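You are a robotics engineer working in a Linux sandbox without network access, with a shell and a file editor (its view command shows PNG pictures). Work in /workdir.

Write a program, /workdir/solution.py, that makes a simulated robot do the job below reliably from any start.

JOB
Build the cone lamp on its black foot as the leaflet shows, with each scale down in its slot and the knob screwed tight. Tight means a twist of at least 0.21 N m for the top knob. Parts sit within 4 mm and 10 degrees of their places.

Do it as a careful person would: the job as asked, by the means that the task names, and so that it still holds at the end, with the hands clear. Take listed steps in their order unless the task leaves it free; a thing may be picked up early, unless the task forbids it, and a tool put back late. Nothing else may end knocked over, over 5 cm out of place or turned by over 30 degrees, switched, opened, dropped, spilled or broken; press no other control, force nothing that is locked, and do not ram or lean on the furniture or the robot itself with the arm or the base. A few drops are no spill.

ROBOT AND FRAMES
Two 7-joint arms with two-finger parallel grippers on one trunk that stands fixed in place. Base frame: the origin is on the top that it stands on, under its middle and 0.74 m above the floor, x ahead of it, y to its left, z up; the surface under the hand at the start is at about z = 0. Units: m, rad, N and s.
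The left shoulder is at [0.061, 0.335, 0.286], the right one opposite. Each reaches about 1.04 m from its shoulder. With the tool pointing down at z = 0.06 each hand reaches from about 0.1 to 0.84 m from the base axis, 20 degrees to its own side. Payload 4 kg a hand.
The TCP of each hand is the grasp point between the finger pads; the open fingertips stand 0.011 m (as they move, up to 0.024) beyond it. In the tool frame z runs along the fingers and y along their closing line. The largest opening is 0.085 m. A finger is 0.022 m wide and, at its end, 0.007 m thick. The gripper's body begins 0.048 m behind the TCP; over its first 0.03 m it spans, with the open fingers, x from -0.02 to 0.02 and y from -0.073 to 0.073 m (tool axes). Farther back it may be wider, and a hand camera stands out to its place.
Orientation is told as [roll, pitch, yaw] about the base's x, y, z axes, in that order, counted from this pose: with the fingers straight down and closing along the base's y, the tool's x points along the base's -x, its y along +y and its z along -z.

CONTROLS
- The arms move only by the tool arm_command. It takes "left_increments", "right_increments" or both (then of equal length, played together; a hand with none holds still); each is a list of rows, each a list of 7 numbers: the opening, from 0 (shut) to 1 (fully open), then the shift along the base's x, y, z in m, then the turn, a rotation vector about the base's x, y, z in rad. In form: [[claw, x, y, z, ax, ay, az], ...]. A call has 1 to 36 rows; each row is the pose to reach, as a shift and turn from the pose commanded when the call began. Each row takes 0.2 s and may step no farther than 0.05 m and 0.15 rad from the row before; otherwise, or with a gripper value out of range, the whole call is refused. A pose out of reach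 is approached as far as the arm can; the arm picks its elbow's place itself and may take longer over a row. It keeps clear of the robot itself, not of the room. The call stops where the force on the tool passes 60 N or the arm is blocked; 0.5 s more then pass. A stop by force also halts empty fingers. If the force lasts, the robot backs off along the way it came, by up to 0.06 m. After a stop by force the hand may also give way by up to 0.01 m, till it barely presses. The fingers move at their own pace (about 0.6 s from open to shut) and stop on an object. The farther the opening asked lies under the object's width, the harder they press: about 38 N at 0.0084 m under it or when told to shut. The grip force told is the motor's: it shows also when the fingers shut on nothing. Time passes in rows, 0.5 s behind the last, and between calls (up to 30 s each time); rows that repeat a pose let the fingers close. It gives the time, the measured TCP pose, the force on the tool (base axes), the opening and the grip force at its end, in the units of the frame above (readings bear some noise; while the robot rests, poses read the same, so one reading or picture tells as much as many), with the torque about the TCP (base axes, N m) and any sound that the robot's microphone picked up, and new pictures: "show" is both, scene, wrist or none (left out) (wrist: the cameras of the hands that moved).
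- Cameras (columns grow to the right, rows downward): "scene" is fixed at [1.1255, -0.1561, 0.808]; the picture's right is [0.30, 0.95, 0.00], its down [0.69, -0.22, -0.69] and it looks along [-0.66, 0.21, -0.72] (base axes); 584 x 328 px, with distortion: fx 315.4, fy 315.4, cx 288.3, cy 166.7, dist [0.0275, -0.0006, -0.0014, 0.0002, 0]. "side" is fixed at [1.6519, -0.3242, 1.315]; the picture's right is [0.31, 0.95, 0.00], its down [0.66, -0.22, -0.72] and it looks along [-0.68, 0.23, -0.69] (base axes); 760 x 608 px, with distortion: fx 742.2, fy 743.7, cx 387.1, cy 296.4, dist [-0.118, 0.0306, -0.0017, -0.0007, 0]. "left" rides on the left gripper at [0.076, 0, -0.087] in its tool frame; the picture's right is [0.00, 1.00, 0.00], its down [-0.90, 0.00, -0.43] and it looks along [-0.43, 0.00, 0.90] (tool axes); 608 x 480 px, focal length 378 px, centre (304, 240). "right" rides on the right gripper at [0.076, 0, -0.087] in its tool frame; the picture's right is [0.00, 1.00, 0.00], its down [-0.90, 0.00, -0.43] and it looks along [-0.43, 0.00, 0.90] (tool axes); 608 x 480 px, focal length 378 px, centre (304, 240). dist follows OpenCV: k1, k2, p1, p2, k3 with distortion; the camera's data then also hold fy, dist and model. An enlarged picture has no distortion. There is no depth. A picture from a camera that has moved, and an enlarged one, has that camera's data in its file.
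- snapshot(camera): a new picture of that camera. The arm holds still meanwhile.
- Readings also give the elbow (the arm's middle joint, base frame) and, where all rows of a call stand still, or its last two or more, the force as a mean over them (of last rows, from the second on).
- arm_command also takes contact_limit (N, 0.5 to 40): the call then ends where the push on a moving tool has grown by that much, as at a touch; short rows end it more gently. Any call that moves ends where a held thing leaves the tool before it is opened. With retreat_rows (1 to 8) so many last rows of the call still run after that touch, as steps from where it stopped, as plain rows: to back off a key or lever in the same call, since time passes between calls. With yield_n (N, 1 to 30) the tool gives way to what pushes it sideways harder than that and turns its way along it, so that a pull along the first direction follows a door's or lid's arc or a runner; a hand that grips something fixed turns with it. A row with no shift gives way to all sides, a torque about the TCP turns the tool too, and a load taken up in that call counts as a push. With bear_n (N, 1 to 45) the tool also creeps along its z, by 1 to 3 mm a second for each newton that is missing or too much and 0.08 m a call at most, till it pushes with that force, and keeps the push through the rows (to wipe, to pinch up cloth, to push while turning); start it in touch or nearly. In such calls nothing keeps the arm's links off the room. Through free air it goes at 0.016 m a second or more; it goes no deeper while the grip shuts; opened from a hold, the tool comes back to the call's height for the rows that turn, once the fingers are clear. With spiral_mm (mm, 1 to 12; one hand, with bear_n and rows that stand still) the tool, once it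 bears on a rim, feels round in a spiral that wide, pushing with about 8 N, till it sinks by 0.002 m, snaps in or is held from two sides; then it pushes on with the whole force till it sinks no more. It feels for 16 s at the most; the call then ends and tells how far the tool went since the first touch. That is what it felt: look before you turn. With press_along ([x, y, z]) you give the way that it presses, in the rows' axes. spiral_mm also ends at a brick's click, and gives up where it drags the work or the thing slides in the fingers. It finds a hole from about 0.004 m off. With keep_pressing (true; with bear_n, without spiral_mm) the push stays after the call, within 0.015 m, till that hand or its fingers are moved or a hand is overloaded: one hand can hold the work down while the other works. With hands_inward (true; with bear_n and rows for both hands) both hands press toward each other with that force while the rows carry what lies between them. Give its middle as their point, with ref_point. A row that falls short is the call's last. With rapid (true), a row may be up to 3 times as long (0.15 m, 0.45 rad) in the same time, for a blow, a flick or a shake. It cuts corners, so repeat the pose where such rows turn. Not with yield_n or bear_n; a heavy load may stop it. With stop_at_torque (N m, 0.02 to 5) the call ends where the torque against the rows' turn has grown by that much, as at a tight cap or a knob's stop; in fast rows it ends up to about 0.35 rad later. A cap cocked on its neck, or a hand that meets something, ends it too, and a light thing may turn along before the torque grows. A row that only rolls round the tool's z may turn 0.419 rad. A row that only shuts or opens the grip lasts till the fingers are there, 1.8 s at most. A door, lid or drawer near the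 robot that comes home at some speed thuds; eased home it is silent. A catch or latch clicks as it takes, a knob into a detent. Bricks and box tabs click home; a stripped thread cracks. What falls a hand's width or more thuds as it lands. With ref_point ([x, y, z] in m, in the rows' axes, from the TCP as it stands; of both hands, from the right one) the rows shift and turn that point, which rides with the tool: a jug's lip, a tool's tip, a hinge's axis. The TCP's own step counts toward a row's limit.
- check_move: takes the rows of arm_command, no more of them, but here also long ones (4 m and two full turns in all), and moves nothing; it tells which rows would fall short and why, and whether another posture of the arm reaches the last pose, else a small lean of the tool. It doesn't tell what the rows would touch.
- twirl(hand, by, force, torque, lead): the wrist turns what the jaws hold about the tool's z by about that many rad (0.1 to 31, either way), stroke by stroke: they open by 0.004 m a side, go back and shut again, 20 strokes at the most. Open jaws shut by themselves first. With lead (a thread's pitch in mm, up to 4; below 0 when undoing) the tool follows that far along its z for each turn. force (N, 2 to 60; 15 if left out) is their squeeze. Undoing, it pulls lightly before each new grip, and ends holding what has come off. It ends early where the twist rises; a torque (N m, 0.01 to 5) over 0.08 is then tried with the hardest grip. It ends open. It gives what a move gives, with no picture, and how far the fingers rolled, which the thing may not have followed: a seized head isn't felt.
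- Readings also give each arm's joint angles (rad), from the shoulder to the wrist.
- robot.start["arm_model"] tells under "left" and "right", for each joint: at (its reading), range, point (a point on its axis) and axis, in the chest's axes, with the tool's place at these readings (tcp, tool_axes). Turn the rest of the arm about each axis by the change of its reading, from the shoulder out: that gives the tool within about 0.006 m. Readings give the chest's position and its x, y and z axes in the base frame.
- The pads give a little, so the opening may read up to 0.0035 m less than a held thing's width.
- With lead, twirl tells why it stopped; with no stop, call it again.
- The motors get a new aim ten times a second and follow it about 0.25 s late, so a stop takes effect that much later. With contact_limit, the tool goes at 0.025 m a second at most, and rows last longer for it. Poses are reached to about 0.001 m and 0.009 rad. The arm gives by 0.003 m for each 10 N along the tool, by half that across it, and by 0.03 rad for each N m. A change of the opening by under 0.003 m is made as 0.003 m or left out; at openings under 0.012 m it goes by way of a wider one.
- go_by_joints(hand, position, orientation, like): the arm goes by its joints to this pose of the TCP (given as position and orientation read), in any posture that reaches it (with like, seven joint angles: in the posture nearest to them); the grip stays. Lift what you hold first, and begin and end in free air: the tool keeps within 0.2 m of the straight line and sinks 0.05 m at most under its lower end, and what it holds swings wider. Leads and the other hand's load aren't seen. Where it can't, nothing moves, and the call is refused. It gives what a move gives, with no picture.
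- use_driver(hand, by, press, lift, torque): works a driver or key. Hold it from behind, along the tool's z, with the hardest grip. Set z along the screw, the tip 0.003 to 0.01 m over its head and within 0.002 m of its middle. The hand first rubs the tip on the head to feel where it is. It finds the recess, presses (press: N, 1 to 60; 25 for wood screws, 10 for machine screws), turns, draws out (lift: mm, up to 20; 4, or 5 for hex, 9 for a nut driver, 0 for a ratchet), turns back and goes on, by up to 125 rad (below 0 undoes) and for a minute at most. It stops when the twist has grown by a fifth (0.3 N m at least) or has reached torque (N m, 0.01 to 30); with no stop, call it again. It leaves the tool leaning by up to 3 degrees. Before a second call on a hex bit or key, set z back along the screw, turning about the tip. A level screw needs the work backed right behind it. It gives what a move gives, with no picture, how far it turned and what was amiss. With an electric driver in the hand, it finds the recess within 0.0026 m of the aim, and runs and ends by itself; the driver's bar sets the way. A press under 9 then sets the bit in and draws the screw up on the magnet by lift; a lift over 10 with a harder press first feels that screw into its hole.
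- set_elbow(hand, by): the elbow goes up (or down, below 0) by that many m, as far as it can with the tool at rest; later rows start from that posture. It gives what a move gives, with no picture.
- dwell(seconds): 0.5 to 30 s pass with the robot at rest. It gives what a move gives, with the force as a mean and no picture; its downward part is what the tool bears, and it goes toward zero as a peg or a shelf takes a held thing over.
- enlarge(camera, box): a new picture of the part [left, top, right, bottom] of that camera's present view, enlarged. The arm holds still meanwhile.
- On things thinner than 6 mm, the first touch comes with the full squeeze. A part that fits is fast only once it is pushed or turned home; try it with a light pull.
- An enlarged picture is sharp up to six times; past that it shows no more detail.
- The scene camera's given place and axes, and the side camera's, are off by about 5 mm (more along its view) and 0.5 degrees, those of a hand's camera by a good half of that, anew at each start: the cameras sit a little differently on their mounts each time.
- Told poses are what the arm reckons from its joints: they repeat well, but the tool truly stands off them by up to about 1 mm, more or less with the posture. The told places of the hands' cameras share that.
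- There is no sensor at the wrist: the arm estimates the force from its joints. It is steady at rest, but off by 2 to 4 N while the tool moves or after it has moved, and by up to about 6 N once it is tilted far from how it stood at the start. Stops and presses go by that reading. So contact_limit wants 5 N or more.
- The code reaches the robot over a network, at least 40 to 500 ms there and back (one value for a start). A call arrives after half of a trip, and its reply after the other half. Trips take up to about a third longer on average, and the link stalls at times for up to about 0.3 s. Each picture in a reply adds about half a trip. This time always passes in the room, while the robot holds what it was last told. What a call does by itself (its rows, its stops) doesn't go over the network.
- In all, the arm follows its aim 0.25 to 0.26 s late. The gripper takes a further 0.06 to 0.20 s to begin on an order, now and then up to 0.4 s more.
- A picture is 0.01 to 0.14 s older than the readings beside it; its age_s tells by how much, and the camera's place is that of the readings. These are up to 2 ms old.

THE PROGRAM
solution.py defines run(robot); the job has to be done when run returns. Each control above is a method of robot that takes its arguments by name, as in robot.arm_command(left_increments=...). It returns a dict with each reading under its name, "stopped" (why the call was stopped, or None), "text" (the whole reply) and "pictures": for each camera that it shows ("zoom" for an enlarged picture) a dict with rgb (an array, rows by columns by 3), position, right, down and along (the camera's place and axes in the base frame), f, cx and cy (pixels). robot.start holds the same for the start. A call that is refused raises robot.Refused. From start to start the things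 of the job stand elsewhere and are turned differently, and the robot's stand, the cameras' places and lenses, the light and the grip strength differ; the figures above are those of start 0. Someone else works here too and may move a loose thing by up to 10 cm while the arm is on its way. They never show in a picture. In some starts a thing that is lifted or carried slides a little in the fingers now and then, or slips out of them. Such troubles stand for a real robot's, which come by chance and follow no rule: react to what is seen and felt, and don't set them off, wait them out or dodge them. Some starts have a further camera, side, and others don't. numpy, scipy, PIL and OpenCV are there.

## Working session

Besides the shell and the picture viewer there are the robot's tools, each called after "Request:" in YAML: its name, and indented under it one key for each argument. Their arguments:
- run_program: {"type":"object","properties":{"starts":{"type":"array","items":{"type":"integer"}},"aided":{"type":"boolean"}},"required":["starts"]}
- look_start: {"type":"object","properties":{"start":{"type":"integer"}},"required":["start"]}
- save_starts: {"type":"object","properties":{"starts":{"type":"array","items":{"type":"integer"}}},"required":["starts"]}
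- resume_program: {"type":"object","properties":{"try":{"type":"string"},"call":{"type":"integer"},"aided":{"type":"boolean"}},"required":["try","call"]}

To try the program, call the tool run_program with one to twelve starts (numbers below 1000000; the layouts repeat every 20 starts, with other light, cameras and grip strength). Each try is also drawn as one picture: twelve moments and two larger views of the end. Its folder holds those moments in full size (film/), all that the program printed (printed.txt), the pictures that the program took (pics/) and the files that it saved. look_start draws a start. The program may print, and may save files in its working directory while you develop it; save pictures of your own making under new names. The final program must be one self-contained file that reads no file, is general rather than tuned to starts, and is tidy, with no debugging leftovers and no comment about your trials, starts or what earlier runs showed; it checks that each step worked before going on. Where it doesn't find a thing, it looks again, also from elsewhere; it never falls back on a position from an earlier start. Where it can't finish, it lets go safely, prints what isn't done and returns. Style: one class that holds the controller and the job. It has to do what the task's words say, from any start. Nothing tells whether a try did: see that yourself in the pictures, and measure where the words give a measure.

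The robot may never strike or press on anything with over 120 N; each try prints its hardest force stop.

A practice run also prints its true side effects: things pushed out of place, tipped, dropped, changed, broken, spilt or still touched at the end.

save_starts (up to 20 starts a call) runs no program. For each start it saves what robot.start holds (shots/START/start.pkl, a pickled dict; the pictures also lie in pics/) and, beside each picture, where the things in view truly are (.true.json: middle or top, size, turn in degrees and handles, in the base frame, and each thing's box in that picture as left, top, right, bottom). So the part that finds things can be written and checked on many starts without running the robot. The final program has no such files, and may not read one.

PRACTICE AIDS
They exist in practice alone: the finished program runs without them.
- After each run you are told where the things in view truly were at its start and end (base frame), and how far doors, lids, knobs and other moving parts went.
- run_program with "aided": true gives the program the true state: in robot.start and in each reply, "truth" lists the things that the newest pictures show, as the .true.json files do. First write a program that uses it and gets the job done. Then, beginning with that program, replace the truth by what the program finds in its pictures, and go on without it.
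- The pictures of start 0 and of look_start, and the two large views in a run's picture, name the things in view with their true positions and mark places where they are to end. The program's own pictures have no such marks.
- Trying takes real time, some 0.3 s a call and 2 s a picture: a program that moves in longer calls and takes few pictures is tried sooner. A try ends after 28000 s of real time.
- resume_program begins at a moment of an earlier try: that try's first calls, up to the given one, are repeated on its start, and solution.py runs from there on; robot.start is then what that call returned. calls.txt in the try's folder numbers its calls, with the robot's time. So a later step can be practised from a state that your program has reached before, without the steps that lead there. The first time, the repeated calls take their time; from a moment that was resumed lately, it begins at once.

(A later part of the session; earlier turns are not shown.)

Request:
run_program:
  starts: [260,261,262,263,264,265,266,267,268,269,270,271]

```text
start 260: the program ran to its end; ended at 1264 s after 678 calls; force stops 0; side effects: none; picture: runs/061_start260/film.png
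truly, at the start (base frame, m): light sleeve middle [0.453, 0.088, 0.052], turned -139.0 degrees; large lamp ring middle [0.622, -0.077, 0.029], turned 141.0 degrees; large veneer scale middle [0.743, -0.135, 0.069], turned 135.0 degrees; large veneer scale middle [0.673, -0.206, 0.069], turned 135.0 degrees; large veneer scale middle [0.602, -0.277, 0.069], turned 135.0 degrees; large veneer scale middle [0.791, -0.183, 0.069], turned -45.0 degrees; large veneer scale middle [0.72, -0.253, 0.069], turned -45.0 degrees; large veneer scale middle [0.65, -0.324, 0.069], turned -45.0 degrees; medium lamp ring middle [0.482, -0.194, 0.027], turned -125.0 degrees; medium veneer scale middle [0.28, 0.328, 0.078], turned 135.0 degrees; medium veneer scale middle [0.209, 0.258, 0.078], turned 135.0 degrees; medium veneer scale middle [0.138, 0.187, 0.078], turned 135.0 degrees; medium veneer scale middle [0.335, 0.273, 0.078], turned -45.0 degrees; medium veneer scale middle [0.265, 0.202, 0.078], turned -45.0 degrees; medium veneer scale middle [0.194, 0.131, 0.078], turned -45.0 degrees; small lamp ring middle [0.545, 0.146, 0.014], turned -18.0 degrees
truly, at the end (base frame, m): light sleeve middle [0.439, -0.029, 0.071], turned -131.0 degrees; large lamp ring middle [0.439, -0.028, 0.134], turned 135.0 degrees; large veneer scale middle [0.378, -0.045, 0.092], turned -164.0 degrees; large veneer scale middle [0.484, -0.074, 0.092], turned -46.0 degrees; large veneer scale middle [0.422, -0.09, 0.092], turned -106.0 degrees; large veneer scale middle [0.394, 0.017, 0.092], turned 135.0 degrees; large veneer scale middle [0.456, 0.033, 0.092], turned 75.0 degrees; large veneer scale middle [0.501, -0.012, 0.092], turned 15.0 degrees; medium lamp ring middle [0.439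, -0.028, 0.171], turned -166.0 degrees; medium veneer scale middle [0.496, -0.044, 0.141], turned -15.0 degrees; medium veneer scale middle [0.454, -0.086, 0.141], turned -75.0 degrees; medium veneer scale middle [0.424, 0.029, 0.141], turned 105.0 degrees; medium veneer scale middle [0.382, -0.013, 0.141], turned 164.0 degrees; medium veneer scale middle [0.481, 0.013, 0.141], turned 44.0 degrees; medium veneer scale middle [0.397, -0.07, 0.141], turned -135.0 degrees; small lamp ring middle [0.439, -0.028, 0.194], turned 15.0 degrees
The lamp is built and the knob is tight.

start 261: the program ran to its end; ended at 1241 s after 664 calls; force stops 0; side effects: none; picture: runs/061_start261/film.png
truly, at the start (base frame, m): light sleeve middle [0.688, 0.098, 0.016], turned -45.0 degrees; large lamp ring middle [0.651, -0.064, 0.029], turned 135.0 degrees; large veneer scale middle [0.743, -0.135, 0.069], turned 135.0 degrees; large veneer scale middle [0.673, -0.206, 0.069], turned 135.0 degrees; large veneer scale middle [0.602, -0.277, 0.069], turned 135.0 degrees; large veneer scale middle [0.791, -0.183, 0.069], turned -45.0 degrees; large veneer scale middle [0.72, -0.253, 0.069], turned -45.0 degrees; large veneer scale middle [0.65, -0.324, 0.069], turned -45.0 degrees; medium lamp ring middle [0.53, -0.202, 0.027], turned -100.0 degrees; medium veneer scale middle [0.28, 0.328, 0.078], turned 135.0 degrees; medium veneer scale middle [0.209, 0.258, 0.078], turned 135.0 degrees; medium veneer scale middle [0.138, 0.187, 0.078], turned 135.0 degrees; medium veneer scale middle [0.335, 0.273, 0.078], turned -45.0 degrees; medium veneer scale middle [0.265, 0.202, 0.078], turned -45.0 degrees; medium veneer scale middle [0.194, 0.131, 0.078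], turned -45.0 degrees; small lamp ring middle [0.588, 0.096, 0.014], turned 151.0 degrees
truly, at the end (base frame, m): light sleeve middle [0.439, -0.028, 0.071], turned -46.0 degrees; large lamp ring middle [0.439, -0.028, 0.134], turned -164.0 degrees; large veneer scale middle [0.378, -0.046, 0.092], turned -163.0 degrees; large veneer scale middle [0.423, -0.09, 0.092], turned -104.0 degrees; large veneer scale middle [0.5, -0.011, 0.092], turned 15.0 degrees; large veneer scale middle [0.393, 0.016, 0.092], turned 137.0 degrees; large veneer scale middle [0.454, 0.034, 0.092], turned 75.0 degrees; large veneer scale middle [0.484, -0.073, 0.092], turned -45.0 degrees; medium lamp ring middle [0.439, -0.028, 0.171], turned -104.0 degrees; medium veneer scale middle [0.496, -0.042, 0.141], turned -13.0 degrees; medium veneer scale middle [0.398, -0.071, 0.141], turned -135.0 degrees; medium veneer scale middle [0.422, 0.028, 0.141], turned 107.0 degrees; medium veneer scale middle [0.381, -0.014, 0.141], turned 164.0 degrees; medium veneer scale middle [0.479, 0.015, 0.141], turned 48.0 degrees; medium veneer scale middle [0.456, -0.085, 0.141], turned -73.0 degrees; small lamp ring middle [0.439, -0.028, 0.194], turned 135.0 degrees
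The lamp is built and the knob is tight.

start 262: the program ran to its end; ended at 1309 s after 657 calls; force stops 0; side effects: none; picture: runs/061_start262/film.png
truly, at the start (base frame, m): light sleeve middle [0.541, 0.059, 0.052], turned 26.0 degrees; large lamp ring middle [0.651, -0.064, 0.029], turned 135.0 degrees; large veneer scale middle [0.743, -0.135, 0.069], turned 135.0 degrees; large veneer scale middle [0.673, -0.206, 0.069], turned 135.0 degrees; large veneer scale middle [0.602, -0.277, 0.069], turned 135.0 degrees; large veneer scale middle [0.791, -0.183, 0.069], turned -45.0 degrees; large veneer scale middle [0.72, -0.253, 0.069], turned -45.0 degrees; large veneer scale middle [0.65, -0.324, 0.069], turned -45.0 degrees; medium lamp ring middle [0.52, -0.18, 0.027], turned 50.0 degrees; medium veneer scale middle [0.28, 0.328, 0.078], turned 135.0 degrees; medium veneer scale middle [0.209, 0.258, 0.078], turned 135.0 degrees; medium veneer scale middle [0.138, 0.187, 0.078], turned 135.0 degrees; medium veneer scale middle [0.335, 0.273, 0.078], turned -45.0 degrees; medium veneer scale middle [0.265, 0.202, 0.078], turned -45.0 degrees; medium veneer scale middle [0.194, 0.131, 0.078], turned -45.0 degrees; small lamp ring middle [0.537, 0.158, 0.014], turned 51.0 degrees
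truly, at the end (base frame, m): light sleeve middle [0.439, -0.028, 0.071], turned 17.0 degrees; large lamp ring middle [0.439, -0.028, 0.134], turned -167.0 degrees; large veneer scale middle [0.377, -0.043, 0.092], turned -165.0 degrees; large veneer scale middle [0.457, 0.033, 0.092], turned 74.0 degrees; large veneer scale middle [0.482, -0.075, 0.092], turned -48.0 degrees; large veneer scale middle [0.395, 0.018, 0.092], turned 134.0 degrees; large veneer scale middle [0.42, -0.089, 0.092], turned -109.0 degrees; large veneer scale middle [0.501, -0.013, 0.092], turned 13.0 degrees; medium lamp ring middle [0.439, -0.028, 0.171], turned 15.0 degrees; medium veneer scale middle [0.496, -0.044, 0.141], turned -16.0 degrees; medium veneer scale middle [0.454, -0.085, 0.141], turned -75.0 degrees; medium veneer scale middle [0.481, 0.014, 0.141], turned 45.0 degrees; medium veneer scale middle [0.382, -0.012, 0.141], turned 164.0 degrees; medium veneer scale middle [0.397, -0.07, 0.141], turned -135.0 degrees; medium veneer scale middle [0.424, 0.029, 0.141], turned 106.0 degrees; small lamp ring middle [0.439, -0.028, 0.194], turned 134.0 degrees
The lamp is built and the knob is tight.

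start 263: the program ran to its end; ended at 1225 s after 682 calls; force stops 0; side effects: none; picture: runs/061_start263/film.png
truly, at the start (base frame, m): light sleeve middle [0.536, 0.074, 0.052], turned -169.0 degrees; large lamp ring middle [0.651, -0.064, 0.029], turned 135.0 degrees; large veneer scale middle [0.743, -0.135, 0.069], turned 135.0 degrees; large veneer scale middle [0.673, -0.206, 0.069], turned 135.0 degrees; large veneer scale middle [0.602, -0.277, 0.069], turned 135.0 degrees; large veneer scale middle [0.791, -0.183, 0.069], turned -45.0 degrees; large veneer scale middle [0.72, -0.253, 0.069], turned -45.0 degrees; large veneer scale middle [0.65, -0.324, 0.069], turned -45.0 degrees; medium lamp ring middle [0.509, -0.182, 0.027], turned 145.0 degrees; medium veneer scale middle [0.28, 0.328, 0.078], turned 135.0 degrees; medium veneer scale middle [0.209, 0.258, 0.078], turned 135.0 degrees; medium veneer scale middle [0.138, 0.187, 0.078], turned 135.0 degrees; medium veneer scale middle [0.335, 0.273, 0.078], turned -45.0 degrees; medium veneer scale middle [0.265, 0.202, 0.078], turned -45.0 degrees; medium veneer scale middle [0.194, 0.131, 0.078], turned -45.0 degrees; small lamp ring middle [0.621, 0.106, 0.011], turned -155.0 degrees
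truly, at the end (base frame, m): light sleeve middle [0.438, -0.029, 0.071], turned 179.0 degrees; large lamp ring middle [0.439, -0.028, 0.134], turned -165.0 degrees; large veneer scale middle [0.377, -0.045, 0.092], turned -165.0 degrees; large veneer scale middle [0.484, -0.073, 0.092], turned -43.0 degrees; large veneer scale middle [0.422, -0.09, 0.092], turned -106.0 degrees; large veneer scale middle [0.394, 0.017, 0.092], turned 134.0 degrees; large veneer scale middle [0.456, 0.033, 0.092], turned 74.0 degrees; large veneer scale middle [0.5, -0.012, 0.092], turned 16.0 degrees; medium lamp ring middle [0.438, -0.028, 0.171], turned 134.0 degrees; medium veneer scale middle [0.452, -0.086, 0.141], turned -77.0 degrees; medium veneer scale middle [0.495, -0.045, 0.141], turned -16.0 degrees; medium veneer scale middle [0.481, 0.012, 0.141], turned 44.0 degrees; medium veneer scale middle [0.381, -0.012, 0.141], turned 164.0 degrees; medium veneer scale middle [0.424, 0.029, 0.141], turned 104.0 degrees; medium veneer scale middle [0.395, -0.069, 0.141], turned -136.0 degrees; small lamp ring middle [0.438, -0.028, 0.194], turned -106.0 degrees
The lamp is built and the knob is tight.

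start 264: the program ran to its end; ended at 1366 s after 705 calls; force stops 0; side effects: none; picture: runs/061_start264/film.png
truly, at the start (base frame, m): light sleeve middle [0.601, 0.028, 0.052], turned 135.0 degrees; large lamp ring middle [0.679, -0.038, 0.029], turned 123.0 degrees; large veneer scale middle [0.743, -0.135, 0.069], turned 135.0 degrees; large veneer scale middle [0.673, -0.206, 0.069], turned 135.0 degrees; large veneer scale middle [0.602, -0.277, 0.069], turned 135.0 degrees; large veneer scale middle [0.791, -0.183, 0.069], turned -45.0 degrees; large veneer scale middle [0.72, -0.253, 0.069], turned -45.0 degrees; large veneer scale middle [0.65, -0.324, 0.069], turned -45.0 degrees; medium lamp ring middle [0.52, -0.158, 0.027], turned -97.0 degrees; medium veneer scale middle [0.28, 0.328, 0.078], turned 135.0 degrees; medium veneer scale middle [0.209, 0.258, 0.078], turned 135.0 degrees; medium veneer scale middle [0.138, 0.187, 0.078], turned 135.0 degrees; medium veneer scale middle [0.335, 0.273, 0.078], turned -45.0 degrees; medium veneer scale middle [0.265, 0.202, 0.078], turned -45.0 degrees; medium veneer scale middle [0.194, 0.131, 0.078], turned -45.0 degrees; small lamp ring middle [0.565, 0.117, 0.014], turned -59.0 degrees
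truly, at the end (base frame, m): light sleeve middle [0.438, -0.028, 0.071], turned 120.0 degrees; large lamp ring middle [0.438, -0.028, 0.134], turned 77.0 degrees; large veneer scale middle [0.377, -0.047, 0.092], turned -163.0 degrees; large veneer scale middle [0.453, 0.034, 0.092], turned 77.0 degrees; large veneer scale middle [0.499, -0.01, 0.092], turned 17.0 degrees; large veneer scale middle [0.392, 0.015, 0.092], turned 136.0 degrees; large veneer scale middle [0.485, -0.071, 0.092], turned -43.0 degrees; large veneer scale middle [0.424, -0.09, 0.092], turned -104.0 degrees; medium lamp ring middle [0.438, -0.028, 0.171], turned -103.0 degrees; medium veneer scale middle [0.496, -0.042, 0.141], turned -13.0 degrees; medium veneer scale middle [0.479, 0.015, 0.141], turned 47.0 degrees; medium veneer scale middle [0.421, 0.028, 0.141], turned 107.0 degrees; medium veneer scale middle [0.381, -0.015, 0.141], turned 167.0 degrees; medium veneer scale middle [0.456, -0.085, 0.141], turned -73.0 degrees; medium veneer scale middle [0.398, -0.072, 0.141], turned -133.0 degrees; small lamp ring middle [0.438, -0.028, 0.194], turned -105.0 degrees
Trying again: the knob slipped out of the fingers.
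The lamp is built and the knob is tight.

start 265: the program ran to its end; ended at 1344 s after 656 calls; force stops 0; side effects: none; picture: runs/061_start265/film.png
truly, at the start (base frame, m): light sleeve middle [0.704, 0.086, 0.017], turned -47.0 degrees; large lamp ring middle [0.618, -0.028, 0.029], turned 42.0 degrees; large veneer scale middle [0.743, -0.135, 0.069], turned 135.0 degrees; large veneer scale middle [0.673, -0.206, 0.069], turned 135.0 degrees; large veneer scale middle [0.602, -0.277, 0.069], turned 135.0 degrees; large veneer scale middle [0.791, -0.183, 0.069], turned -45.0 degrees; large veneer scale middle [0.72, -0.254, 0.069], turned -45.0 degrees; large veneer scale middle [0.65, -0.324, 0.069], turned -45.0 degrees; medium lamp ring middle [0.522, -0.204, 0.027], turned 171.0 degrees; medium veneer scale middle [0.28, 0.328, 0.078], turned 135.0 degrees; medium veneer scale middle [0.209, 0.258, 0.078], turned 135.0 degrees; medium veneer scale middle [0.138, 0.187, 0.078], turned 135.0 degrees; medium veneer scale middle [0.335, 0.273, 0.078], turned -45.0 degrees; medium veneer scale middle [0.265, 0.202, 0.078], turned -45.0 degrees; medium veneer scale middle [0.194, 0.131, 0.078], turned -45.0 degrees; small lamp ring middle [0.489, 0.079, 0.014], turned -110.0 degrees
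truly, at the end (base frame, m): light sleeve middle [0.438, -0.028, 0.071], turned -12.0 degrees; large lamp ring middle [0.439, -0.028, 0.134], turned 16.0 degrees; large veneer scale middle [0.378, -0.046, 0.092], turned -163.0 degrees; large veneer scale middle [0.454, 0.033, 0.092], turned 78.0 degrees; large veneer scale middle [0.424, -0.09, 0.092], turned -103.0 degrees; large veneer scale middle [0.394, 0.016, 0.092], turned 134.0 degrees; large veneer scale middle [0.484, -0.073, 0.092], turned -44.0 degrees; large veneer scale middle [0.5, -0.011, 0.092], turned 16.0 degrees; medium lamp ring middle [0.439, -0.028, 0.171], turned 135.0 degrees; medium veneer scale middle [0.381, -0.013, 0.141], turned 165.0 degrees; medium veneer scale middle [0.454, -0.085, 0.141], turned -75.0 degrees; medium veneer scale middle [0.48, 0.014, 0.141], turned 45.0 degrees; medium veneer scale middle [0.496, -0.043, 0.141], turned -15.0 degrees; medium veneer scale middle [0.424, 0.029, 0.141], turned 103.0 degrees; medium veneer scale middle [0.397, -0.07, 0.141], turned -135.0 degrees; small lamp ring middle [0.438, -0.028, 0.194], turned -105.0 degrees
The lamp is built and the knob is tight.

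start 266: the program ran to its end; ended at 1339 s after 716 calls; force stops 0; side effects: none; picture: runs/061_start266/film.png
truly, at the start (base frame, m): light sleeve middle [0.725, 0.06, 0.016], turned 138.0 degrees; large lamp ring middle [0.651, -0.064, 0.029], turned 135.0 degrees; large veneer scale middle [0.743, -0.135, 0.069], turned 135.0 degrees; large veneer scale middle [0.673, -0.206, 0.069], turned 135.0 degrees; large veneer scale middle [0.602, -0.277, 0.069], turned 135.0 degrees; large veneer scale middle [0.791, -0.183, 0.069], turned -45.0 degrees; large veneer scale middle [0.72, -0.253, 0.069], turned -45.0 degrees; large veneer scale middle [0.65, -0.324, 0.069], turned -45.0 degrees; medium lamp ring middle [0.493, -0.172, 0.027], turned 93.0 degrees; medium veneer scale middle [0.28, 0.328, 0.078], turned 135.0 degrees; medium veneer scale middle [0.209, 0.258, 0.078], turned 135.0 degrees; medium veneer scale middle [0.138, 0.187, 0.078], turned 135.0 degrees; medium veneer scale middle [0.335, 0.273, 0.078], turned -45.0 degrees; medium veneer scale middle [0.265, 0.202, 0.078], turned -45.0 degrees; medium veneer scale middle [0.194, 0.131, 0.078], turned -45.0 degrees; small lamp ring middle [0.561, 0.024, 0.014], turned 68.0 degrees
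truly, at the end (base frame, m): light sleeve middle [0.439, -0.029, 0.071], turned 47.0 degrees; large lamp ring middle [0.439, -0.028, 0.134], turned -164.0 degrees; large veneer scale middle [0.378, -0.046, 0.092], turned -164.0 degrees; large veneer scale middle [0.485, -0.073, 0.092], turned -45.0 degrees; large veneer scale middle [0.5, -0.011, 0.092], turned 14.0 degrees; large veneer scale middle [0.393, 0.016, 0.092], turned 135.0 degrees; large veneer scale middle [0.424, -0.09, 0.092], turned -103.0 degrees; large veneer scale middle [0.454, 0.033, 0.092], turned 78.0 degrees; medium lamp ring middle [0.439, -0.028, 0.171], turned 76.0 degrees; medium veneer scale middle [0.382, -0.014, 0.141], turned 165.0 degrees; medium veneer scale middle [0.455, -0.085, 0.141], turned -74.0 degrees; medium veneer scale middle [0.48, 0.014, 0.141], turned 45.0 degrees; medium veneer scale middle [0.496, -0.043, 0.141], turned -14.0 degrees; medium veneer scale middle [0.423, 0.028, 0.141], turned 107.0 degrees; medium veneer scale middle [0.398, -0.071, 0.141], turned -134.0 degrees; small lamp ring middle [0.439, -0.028, 0.194], turned 14.0 degrees
The lamp is built and the knob is tight.

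start 267: the program ran to its end; ended at 1190 s after 662 calls; force stops 0; side effects: none; picture: runs/061_start267/film.png
truly, at the start (base frame, m): light sleeve middle [0.479, 0.223, 0.052], turned -56.0 degrees; large lamp ring middle [0.625, -0.112, 0.029], turned -37.0 degrees; large veneer scale middle [0.743, -0.135, 0.069], turned 135.0 degrees; large veneer scale middle [0.673, -0.206, 0.069], turned 135.0 degrees; large veneer scale middle [0.602, -0.277, 0.069], turned 135.0 degrees; large veneer scale middle [0.791, -0.183, 0.069], turned -45.0 degrees; large veneer scale middle [0.72, -0.253, 0.069], turned -45.0 degrees; large veneer scale middle [0.65, -0.324, 0.069], turned -45.0 degrees; medium lamp ring middle [0.504, -0.189, 0.027], turned 150.0 degrees; medium veneer scale middle [0.28, 0.328, 0.078], turned 135.0 degrees; medium veneer scale middle [0.209, 0.258, 0.078], turned 135.0 degrees; medium veneer scale middle [0.138, 0.187, 0.078], turned 135.0 degrees; medium veneer scale middle [0.335, 0.273, 0.078], turned -45.0 degrees; medium veneer scale middle [0.265, 0.202, 0.078], turned -45.0 degrees; medium veneer scale middle [0.194, 0.131, 0.078], turned -45.0 degrees; small lamp ring middle [0.556, 0.055, 0.014], turned -167.0 degrees
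truly, at the end (base frame, m): light sleeve middle [0.438, -0.028, 0.071], turned -63.0 degrees; large lamp ring middle [0.439, -0.028, 0.134], turned -44.0 degrees; large veneer scale middle [0.378, -0.046, 0.092], turned -164.0 degrees; large veneer scale middle [0.424, -0.09, 0.092], turned -104.0 degrees; large veneer scale middle [0.453, 0.033, 0.092], turned 77.0 degrees; large veneer scale middle [0.392, 0.015, 0.092], turned 137.0 degrees; large veneer scale middle [0.5, -0.011, 0.092], turned 17.0 degrees; large veneer scale middle [0.484, -0.072, 0.092], turned -44.0 degrees; medium lamp ring middle [0.439, -0.028, 0.171], turned 136.0 degrees; medium veneer scale middle [0.381, -0.014, 0.141], turned 168.0 degrees; medium veneer scale middle [0.455, -0.085, 0.141], turned -73.0 degrees; medium veneer scale middle [0.481, 0.014, 0.141], turned 45.0 degrees; medium veneer scale middle [0.496, -0.043, 0.141], turned -13.0 degrees; medium veneer scale middle [0.424, 0.029, 0.141], turned 103.0 degrees; medium veneer scale middle [0.397, -0.071, 0.141], turned -134.0 degrees; small lamp ring middle [0.439, -0.028, 0.194], turned -105.0 degrees
The lamp is built and the knob is tight.

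start 268: the program ran to its end; ended at 1360 s after 651 calls; force stops 0; side effects: none; picture: runs/061_start268/film.png
truly, at the start (base frame, m): light sleeve middle [0.507, 0.039, 0.052], turned -45.0 degrees; large lamp ring middle [0.651, -0.064, 0.029], turned 135.0 degrees; large veneer scale middle [0.743, -0.135, 0.069], turned 135.0 degrees; large veneer scale middle [0.673, -0.206, 0.069], turned 135.0 degrees; large veneer scale middle [0.602, -0.277, 0.069], turned 135.0 degrees; large veneer scale middle [0.791, -0.183, 0.069], turned -45.0 degrees; large veneer scale middle [0.72, -0.253, 0.069], turned -45.0 degrees; large veneer scale middle [0.65, -0.324, 0.069], turned -45.0 degrees; medium lamp ring middle [0.511, -0.213, 0.027], turned -160.0 degrees; medium veneer scale middle [0.28, 0.328, 0.078], turned 135.0 degrees; medium veneer scale middle [0.209, 0.258, 0.078], turned 135.0 degrees; medium veneer scale middle [0.138, 0.187, 0.078], turned 135.0 degrees; medium veneer scale middle [0.335, 0.273, 0.078], turned -45.0 degrees; medium veneer scale middle [0.265, 0.202, 0.078], turned -45.0 degrees; medium veneer scale middle [0.194, 0.131, 0.078], turned -45.0 degrees; small lamp ring middle [0.627, 0.1, 0.011], turned 98.0 degrees
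truly, at the end (base frame, m): light sleeve middle [0.438, -0.029, 0.071], turned -51.0 degrees; large lamp ring middle [0.438, -0.028, 0.134], turned 136.0 degrees; large veneer scale middle [0.377, -0.046, 0.092], turned -164.0 degrees; large veneer scale middle [0.5, -0.011, 0.092], turned 16.0 degrees; large veneer scale middle [0.454, 0.033, 0.092], turned 77.0 degrees; large veneer scale middle [0.392, 0.016, 0.092], turned 137.0 degrees; large veneer scale middle [0.423, -0.09, 0.092], turned -103.0 degrees; large veneer scale middle [0.484, -0.073, 0.092], turned -44.0 degrees; medium lamp ring middle [0.439, -0.028, 0.171], turned 135.0 degrees; medium veneer scale middle [0.496, -0.043, 0.141], turned -12.0 degrees; medium veneer scale middle [0.48, 0.014, 0.141], turned 46.0 degrees; medium veneer scale middle [0.424, 0.029, 0.141], turned 103.0 degrees; medium veneer scale middle [0.382, -0.013, 0.141], turned 164.0 degrees; medium veneer scale middle [0.454, -0.086, 0.141], turned -75.0 degrees; medium veneer scale middle [0.397, -0.071, 0.141], turned -135.0 degrees; small lamp ring middle [0.439, -0.028, 0.194], turned 135.0 degrees
The lamp is built and the knob is tight.

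start 269: the program ran to its end; ended at 1280 s after 686 calls; force stops 0; side effects: none; picture: runs/061_start269/film.png
truly, at the start (base frame, m): light sleeve middle [0.468, 0.113, 0.052], turned 123.0 degrees; large lamp ring middle [0.653, -0.095, 0.029], turned -133.0 degrees; large veneer scale middle [0.743, -0.135, 0.069], turned 135.0 degrees; large veneer scale middle [0.673, -0.206, 0.069], turned 135.0 degrees; large veneer scale middle [0.602, -0.277, 0.069], turned 135.0 degrees; large veneer scale middle [0.791, -0.183, 0.069], turned -45.0 degrees; large veneer scale middle [0.72, -0.254, 0.069], turned -45.0 degrees; large veneer scale middle [0.65, -0.324, 0.069], turned -45.0 degrees; medium lamp ring middle [0.499, -0.18, 0.027], turned -86.0 degrees; medium veneer scale middle [0.28, 0.328, 0.078], turned 135.0 degrees; medium veneer scale middle [0.209, 0.258, 0.078], turned 135.0 degrees; medium veneer scale middle [0.138, 0.187, 0.078], turned 135.0 degrees; medium veneer scale middle [0.335, 0.273, 0.078], turned -45.0 degrees; medium veneer scale middle [0.265, 0.202, 0.078], turned -45.0 degrees; medium veneer scale middle [0.194, 0.131, 0.078], turned -45.0 degrees; small lamp ring middle [0.548, 0.069, 0.014], turned 135.0 degrees
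truly, at the end (base frame, m): light sleeve middle [0.439, -0.029, 0.071], turned 126.0 degrees; large lamp ring middle [0.439, -0.028, 0.134], turned -165.0 degrees; large veneer scale middle [0.377, -0.045, 0.092], turned -165.0 degrees; large veneer scale middle [0.455, 0.033, 0.092], turned 76.0 degrees; large veneer scale middle [0.5, -0.012, 0.092], turned 15.0 degrees; large veneer scale middle [0.394, 0.016, 0.092], turned 135.0 degrees; large veneer scale middle [0.423, -0.09, 0.092], turned -103.0 degrees; large veneer scale middle [0.484, -0.073, 0.092], turned -46.0 degrees; medium lamp ring middle [0.438, -0.028, 0.171], turned -105.0 degrees; medium veneer scale middle [0.454, -0.085, 0.141], turned -76.0 degrees; medium veneer scale middle [0.496, -0.043, 0.141], turned -15.0 degrees; medium veneer scale middle [0.48, 0.014, 0.141], turned 45.0 degrees; medium veneer scale middle [0.381, -0.013, 0.141], turned 165.0 degrees; medium veneer scale middle [0.423, 0.029, 0.141], turned 105.0 degrees; medium veneer scale middle [0.397, -0.07, 0.141], turned -135.0 degrees; small lamp ring middle [0.438, -0.028, 0.194], turned 16.0 degrees
The lamp is built and the knob is tight.

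start 270: the program ran to its end; ended at 1334 s after 666 calls; force stops 0; side effects: none; picture: runs/061_start270/film.png
truly, at the start (base frame, m): light sleeve middle [0.543, 0.033, 0.052], turned 27.0 degrees; large lamp ring middle [0.651, -0.064, 0.029], turned 135.0 degrees; large veneer scale middle [0.743, -0.135, 0.069], turned 135.0 degrees; large veneer scale middle [0.673, -0.206, 0.069], turned 135.0 degrees; large veneer scale middle [0.602, -0.277, 0.069], turned 135.0 degrees; large veneer scale middle [0.791, -0.183, 0.069], turned -45.0 degrees; large veneer scale middle [0.72, -0.253, 0.069], turned -45.0 degrees; large veneer scale middle [0.65, -0.324, 0.069], turned -45.0 degrees; medium lamp ring middle [0.511, -0.172, 0.027], turned 36.0 degrees; medium veneer scale middle [0.28, 0.328, 0.078], turned 135.0 degrees; medium veneer scale middle [0.209, 0.258, 0.078], turned 135.0 degrees; medium veneer scale middle [0.138, 0.187, 0.078], turned 135.0 degrees; medium veneer scale middle [0.335, 0.273, 0.078], turned -45.0 degrees; medium veneer scale middle [0.265, 0.202, 0.078], turned -45.0 degrees; medium veneer scale middle [0.194, 0.131, 0.078], turned -45.0 degrees; small lamp ring middle [0.602, 0.124, 0.011], turned 139.0 degrees
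truly, at the end (base frame, m): light sleeve middle [0.438, -0.028, 0.071], turned 23.0 degrees; large lamp ring middle [0.439, -0.028, 0.134], turned 135.0 degrees; large veneer scale middle [0.377, -0.043, 0.092], turned -167.0 degrees; large veneer scale middle [0.456, 0.033, 0.092], turned 73.0 degrees; large veneer scale middle [0.421, -0.089, 0.092], turned -106.0 degrees; large veneer scale middle [0.394, 0.017, 0.092], turned 134.0 degrees; large veneer scale middle [0.483, -0.073, 0.092], turned -45.0 degrees; large veneer scale middle [0.5, -0.011, 0.092], turned 16.0 degrees; medium lamp ring middle [0.439, -0.028, 0.171], turned 15.0 degrees; medium veneer scale middle [0.496, -0.044, 0.141], turned -15.0 degrees; medium veneer scale middle [0.454, -0.086, 0.141], turned -75.0 degrees; medium veneer scale middle [0.481, 0.013, 0.141], turned 44.0 degrees; medium veneer scale middle [0.382, -0.014, 0.141], turned 166.0 degrees; medium veneer scale middle [0.397, -0.07, 0.141], turned -136.0 degrees; medium veneer scale middle [0.424, 0.029, 0.141], turned 105.0 degrees; small lamp ring middle [0.439, -0.028, 0.194], turned 135.0 degrees
The lamp is built and the knob is tight.

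start 271: the program ran to its end; ended at 1342 s after 672 calls; force stops 0; side effects: none; picture: runs/061_start271/film.png
truly, at the start (base frame, m): light sleeve middle [0.564, -0.01, 0.052], turned -106.0 degrees; large lamp ring middle [0.651, -0.064, 0.029], turned 135.0 degrees; large veneer scale middle [0.743, -0.135, 0.069], turned 135.0 degrees; large veneer scale middle [0.673, -0.206, 0.069], turned 135.0 degrees; large veneer scale middle [0.602, -0.277, 0.069], turned 135.0 degrees; large veneer scale middle [0.791, -0.183, 0.069], turned -45.0 degrees; large veneer scale middle [0.72, -0.254, 0.069], turned -45.0 degrees; large veneer scale middle [0.65, -0.324, 0.069], turned -45.0 degrees; medium lamp ring middle [0.515, -0.216, 0.027], turned 140.0 degrees; medium veneer scale middle [0.28, 0.328, 0.078], turned 135.0 degrees; medium veneer scale middle [0.209, 0.258, 0.078], turned 135.0 degrees; medium veneer scale middle [0.138, 0.187, 0.078], turned 135.0 degrees; medium veneer scale middle [0.335, 0.273, 0.078], turned -45.0 degrees; medium veneer scale middle [0.265, 0.202, 0.078], turned -45.0 degrees; medium veneer scale middle [0.194, 0.131, 0.078], turned -45.0 degrees; small lamp ring middle [0.6, 0.07, 0.014], turned -171.0 degrees
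truly, at the end (base frame, m): light sleeve middle [0.439, -0.028, 0.071], turned -121.0 degrees; large lamp ring middle [0.438, -0.028, 0.134], turned -165.0 degrees; large veneer scale middle [0.377, -0.044, 0.092], turned -166.0 degrees; large veneer scale middle [0.421, -0.089, 0.092], turned -108.0 degrees; large veneer scale middle [0.5, -0.012, 0.092], turned 15.0 degrees; large veneer scale middle [0.393, 0.017, 0.092], turned 137.0 degrees; large veneer scale middle [0.483, -0.074, 0.092], turned -46.0 degrees; large veneer scale middle [0.455, 0.033, 0.092], turned 74.0 degrees; medium lamp ring middle [0.439, -0.028, 0.171], turned 74.0 degrees; medium veneer scale middle [0.496, -0.043, 0.141], turned -14.0 degrees; medium veneer scale middle [0.454, -0.085, 0.141], turned -75.0 degrees; medium veneer scale middle [0.481, 0.014, 0.141], turned 45.0 degrees; medium veneer scale middle [0.382, -0.012, 0.141], turned 164.0 degrees; medium veneer scale middle [0.424, 0.03, 0.141], turned 104.0 degrees; medium veneer scale middle [0.397, -0.07, 0.141], turned -136.0 degrees; small lamp ring middle [0.439, -0.028, 0.194], turned -106.0 degrees
The lamp is built and the knob is tight.
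```

```bash
cd /workdir; cat ends.py; python ends.py 061; ls runs/061_start260 runs/061_start260/film
```

```text
import sys,glob,numpy as np
from PIL import Image, ImageDraw
runs=sorted(glob.glob(f'runs/{sys.argv[1]}_*')); W=Image.new('RGB',(4*400,200*((len(runs)+3)//4)))
for i,d in enumerate(runs):
    a=Image.open(sorted(glob.glob(d+'/film/*.png'))[-1]).convert('RGB'); w,h=a.size
    a=a.crop((int(w*.36),int(h*.40),int(w*.36+h*.32),int(h*.72))).resize((200,200),Image.LANCZOS)
    b=Image.open(sorted(glob.glob(d+'/pics/*.png'))[-1]).convert('RGB').resize((200,200),Image.LANCZOS)
    W.paste(a,(i%4*400,i//4*200)); W.paste(b,(i%4*400+200,i//4*200)); ImageDraw.Draw(W).text((i%4*400+3,i//4*200+3),d.split('start')[1],fill=(0,255,255))
Image.fromarray((255*(np.array(W)/255.)**.7).astype(np.uint8)).save('v/a.png')
runs/061_start260:
calls.txt
film
film.png
pics
printed.txt
solution.py

runs/061_start260/film:
00_0s.png
01_38s.png
02_83s.png
03_130s.png
04_186s.png
05_291s.png
06_407s.png
07_628s.png
08_735s.png
09_864s.png
10_1111s.png
11_1264s.png
```

View /workdir/v/a.png

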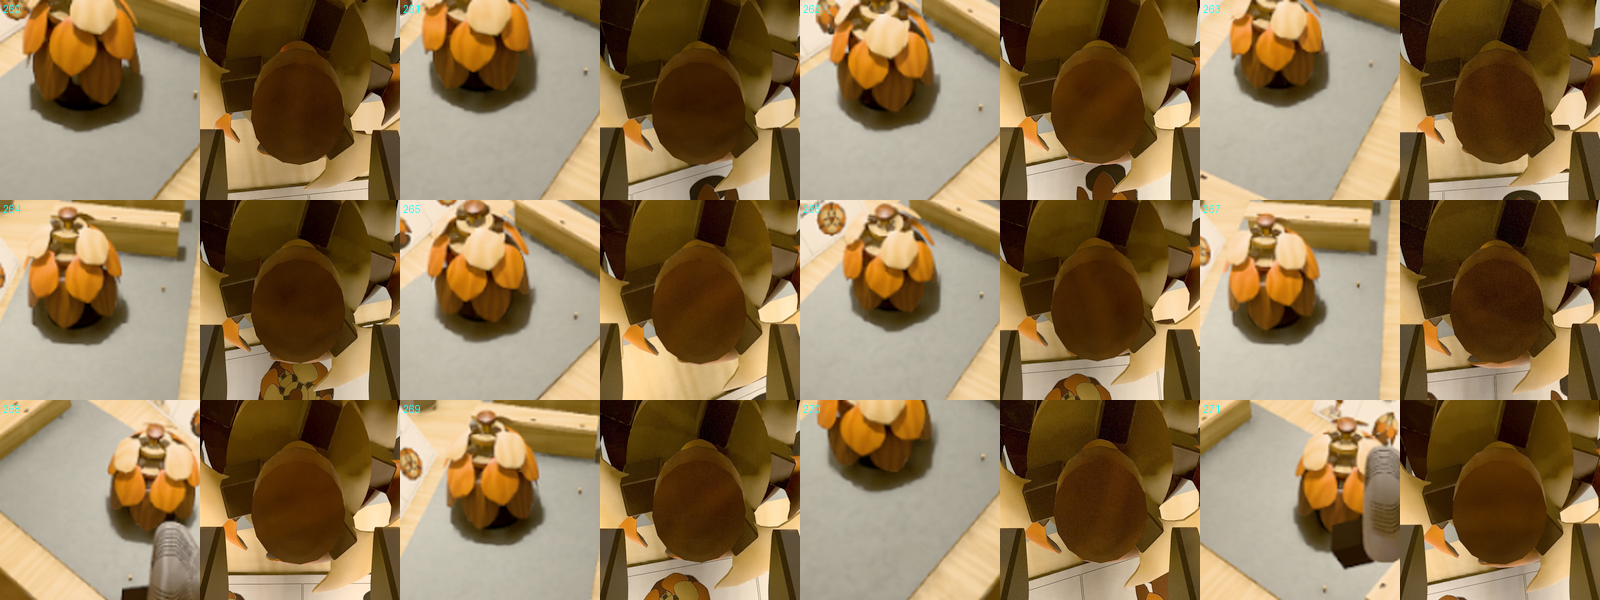

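```bash
cd /workdir; cmp solution.py final_061.py; grep -h "twirl" runs/061_start264/calls.txt | cut -c1-400
```

```text
677 1205.2 s twirl
686 1295.1 s twirl
695 1349.3 s twirl
```

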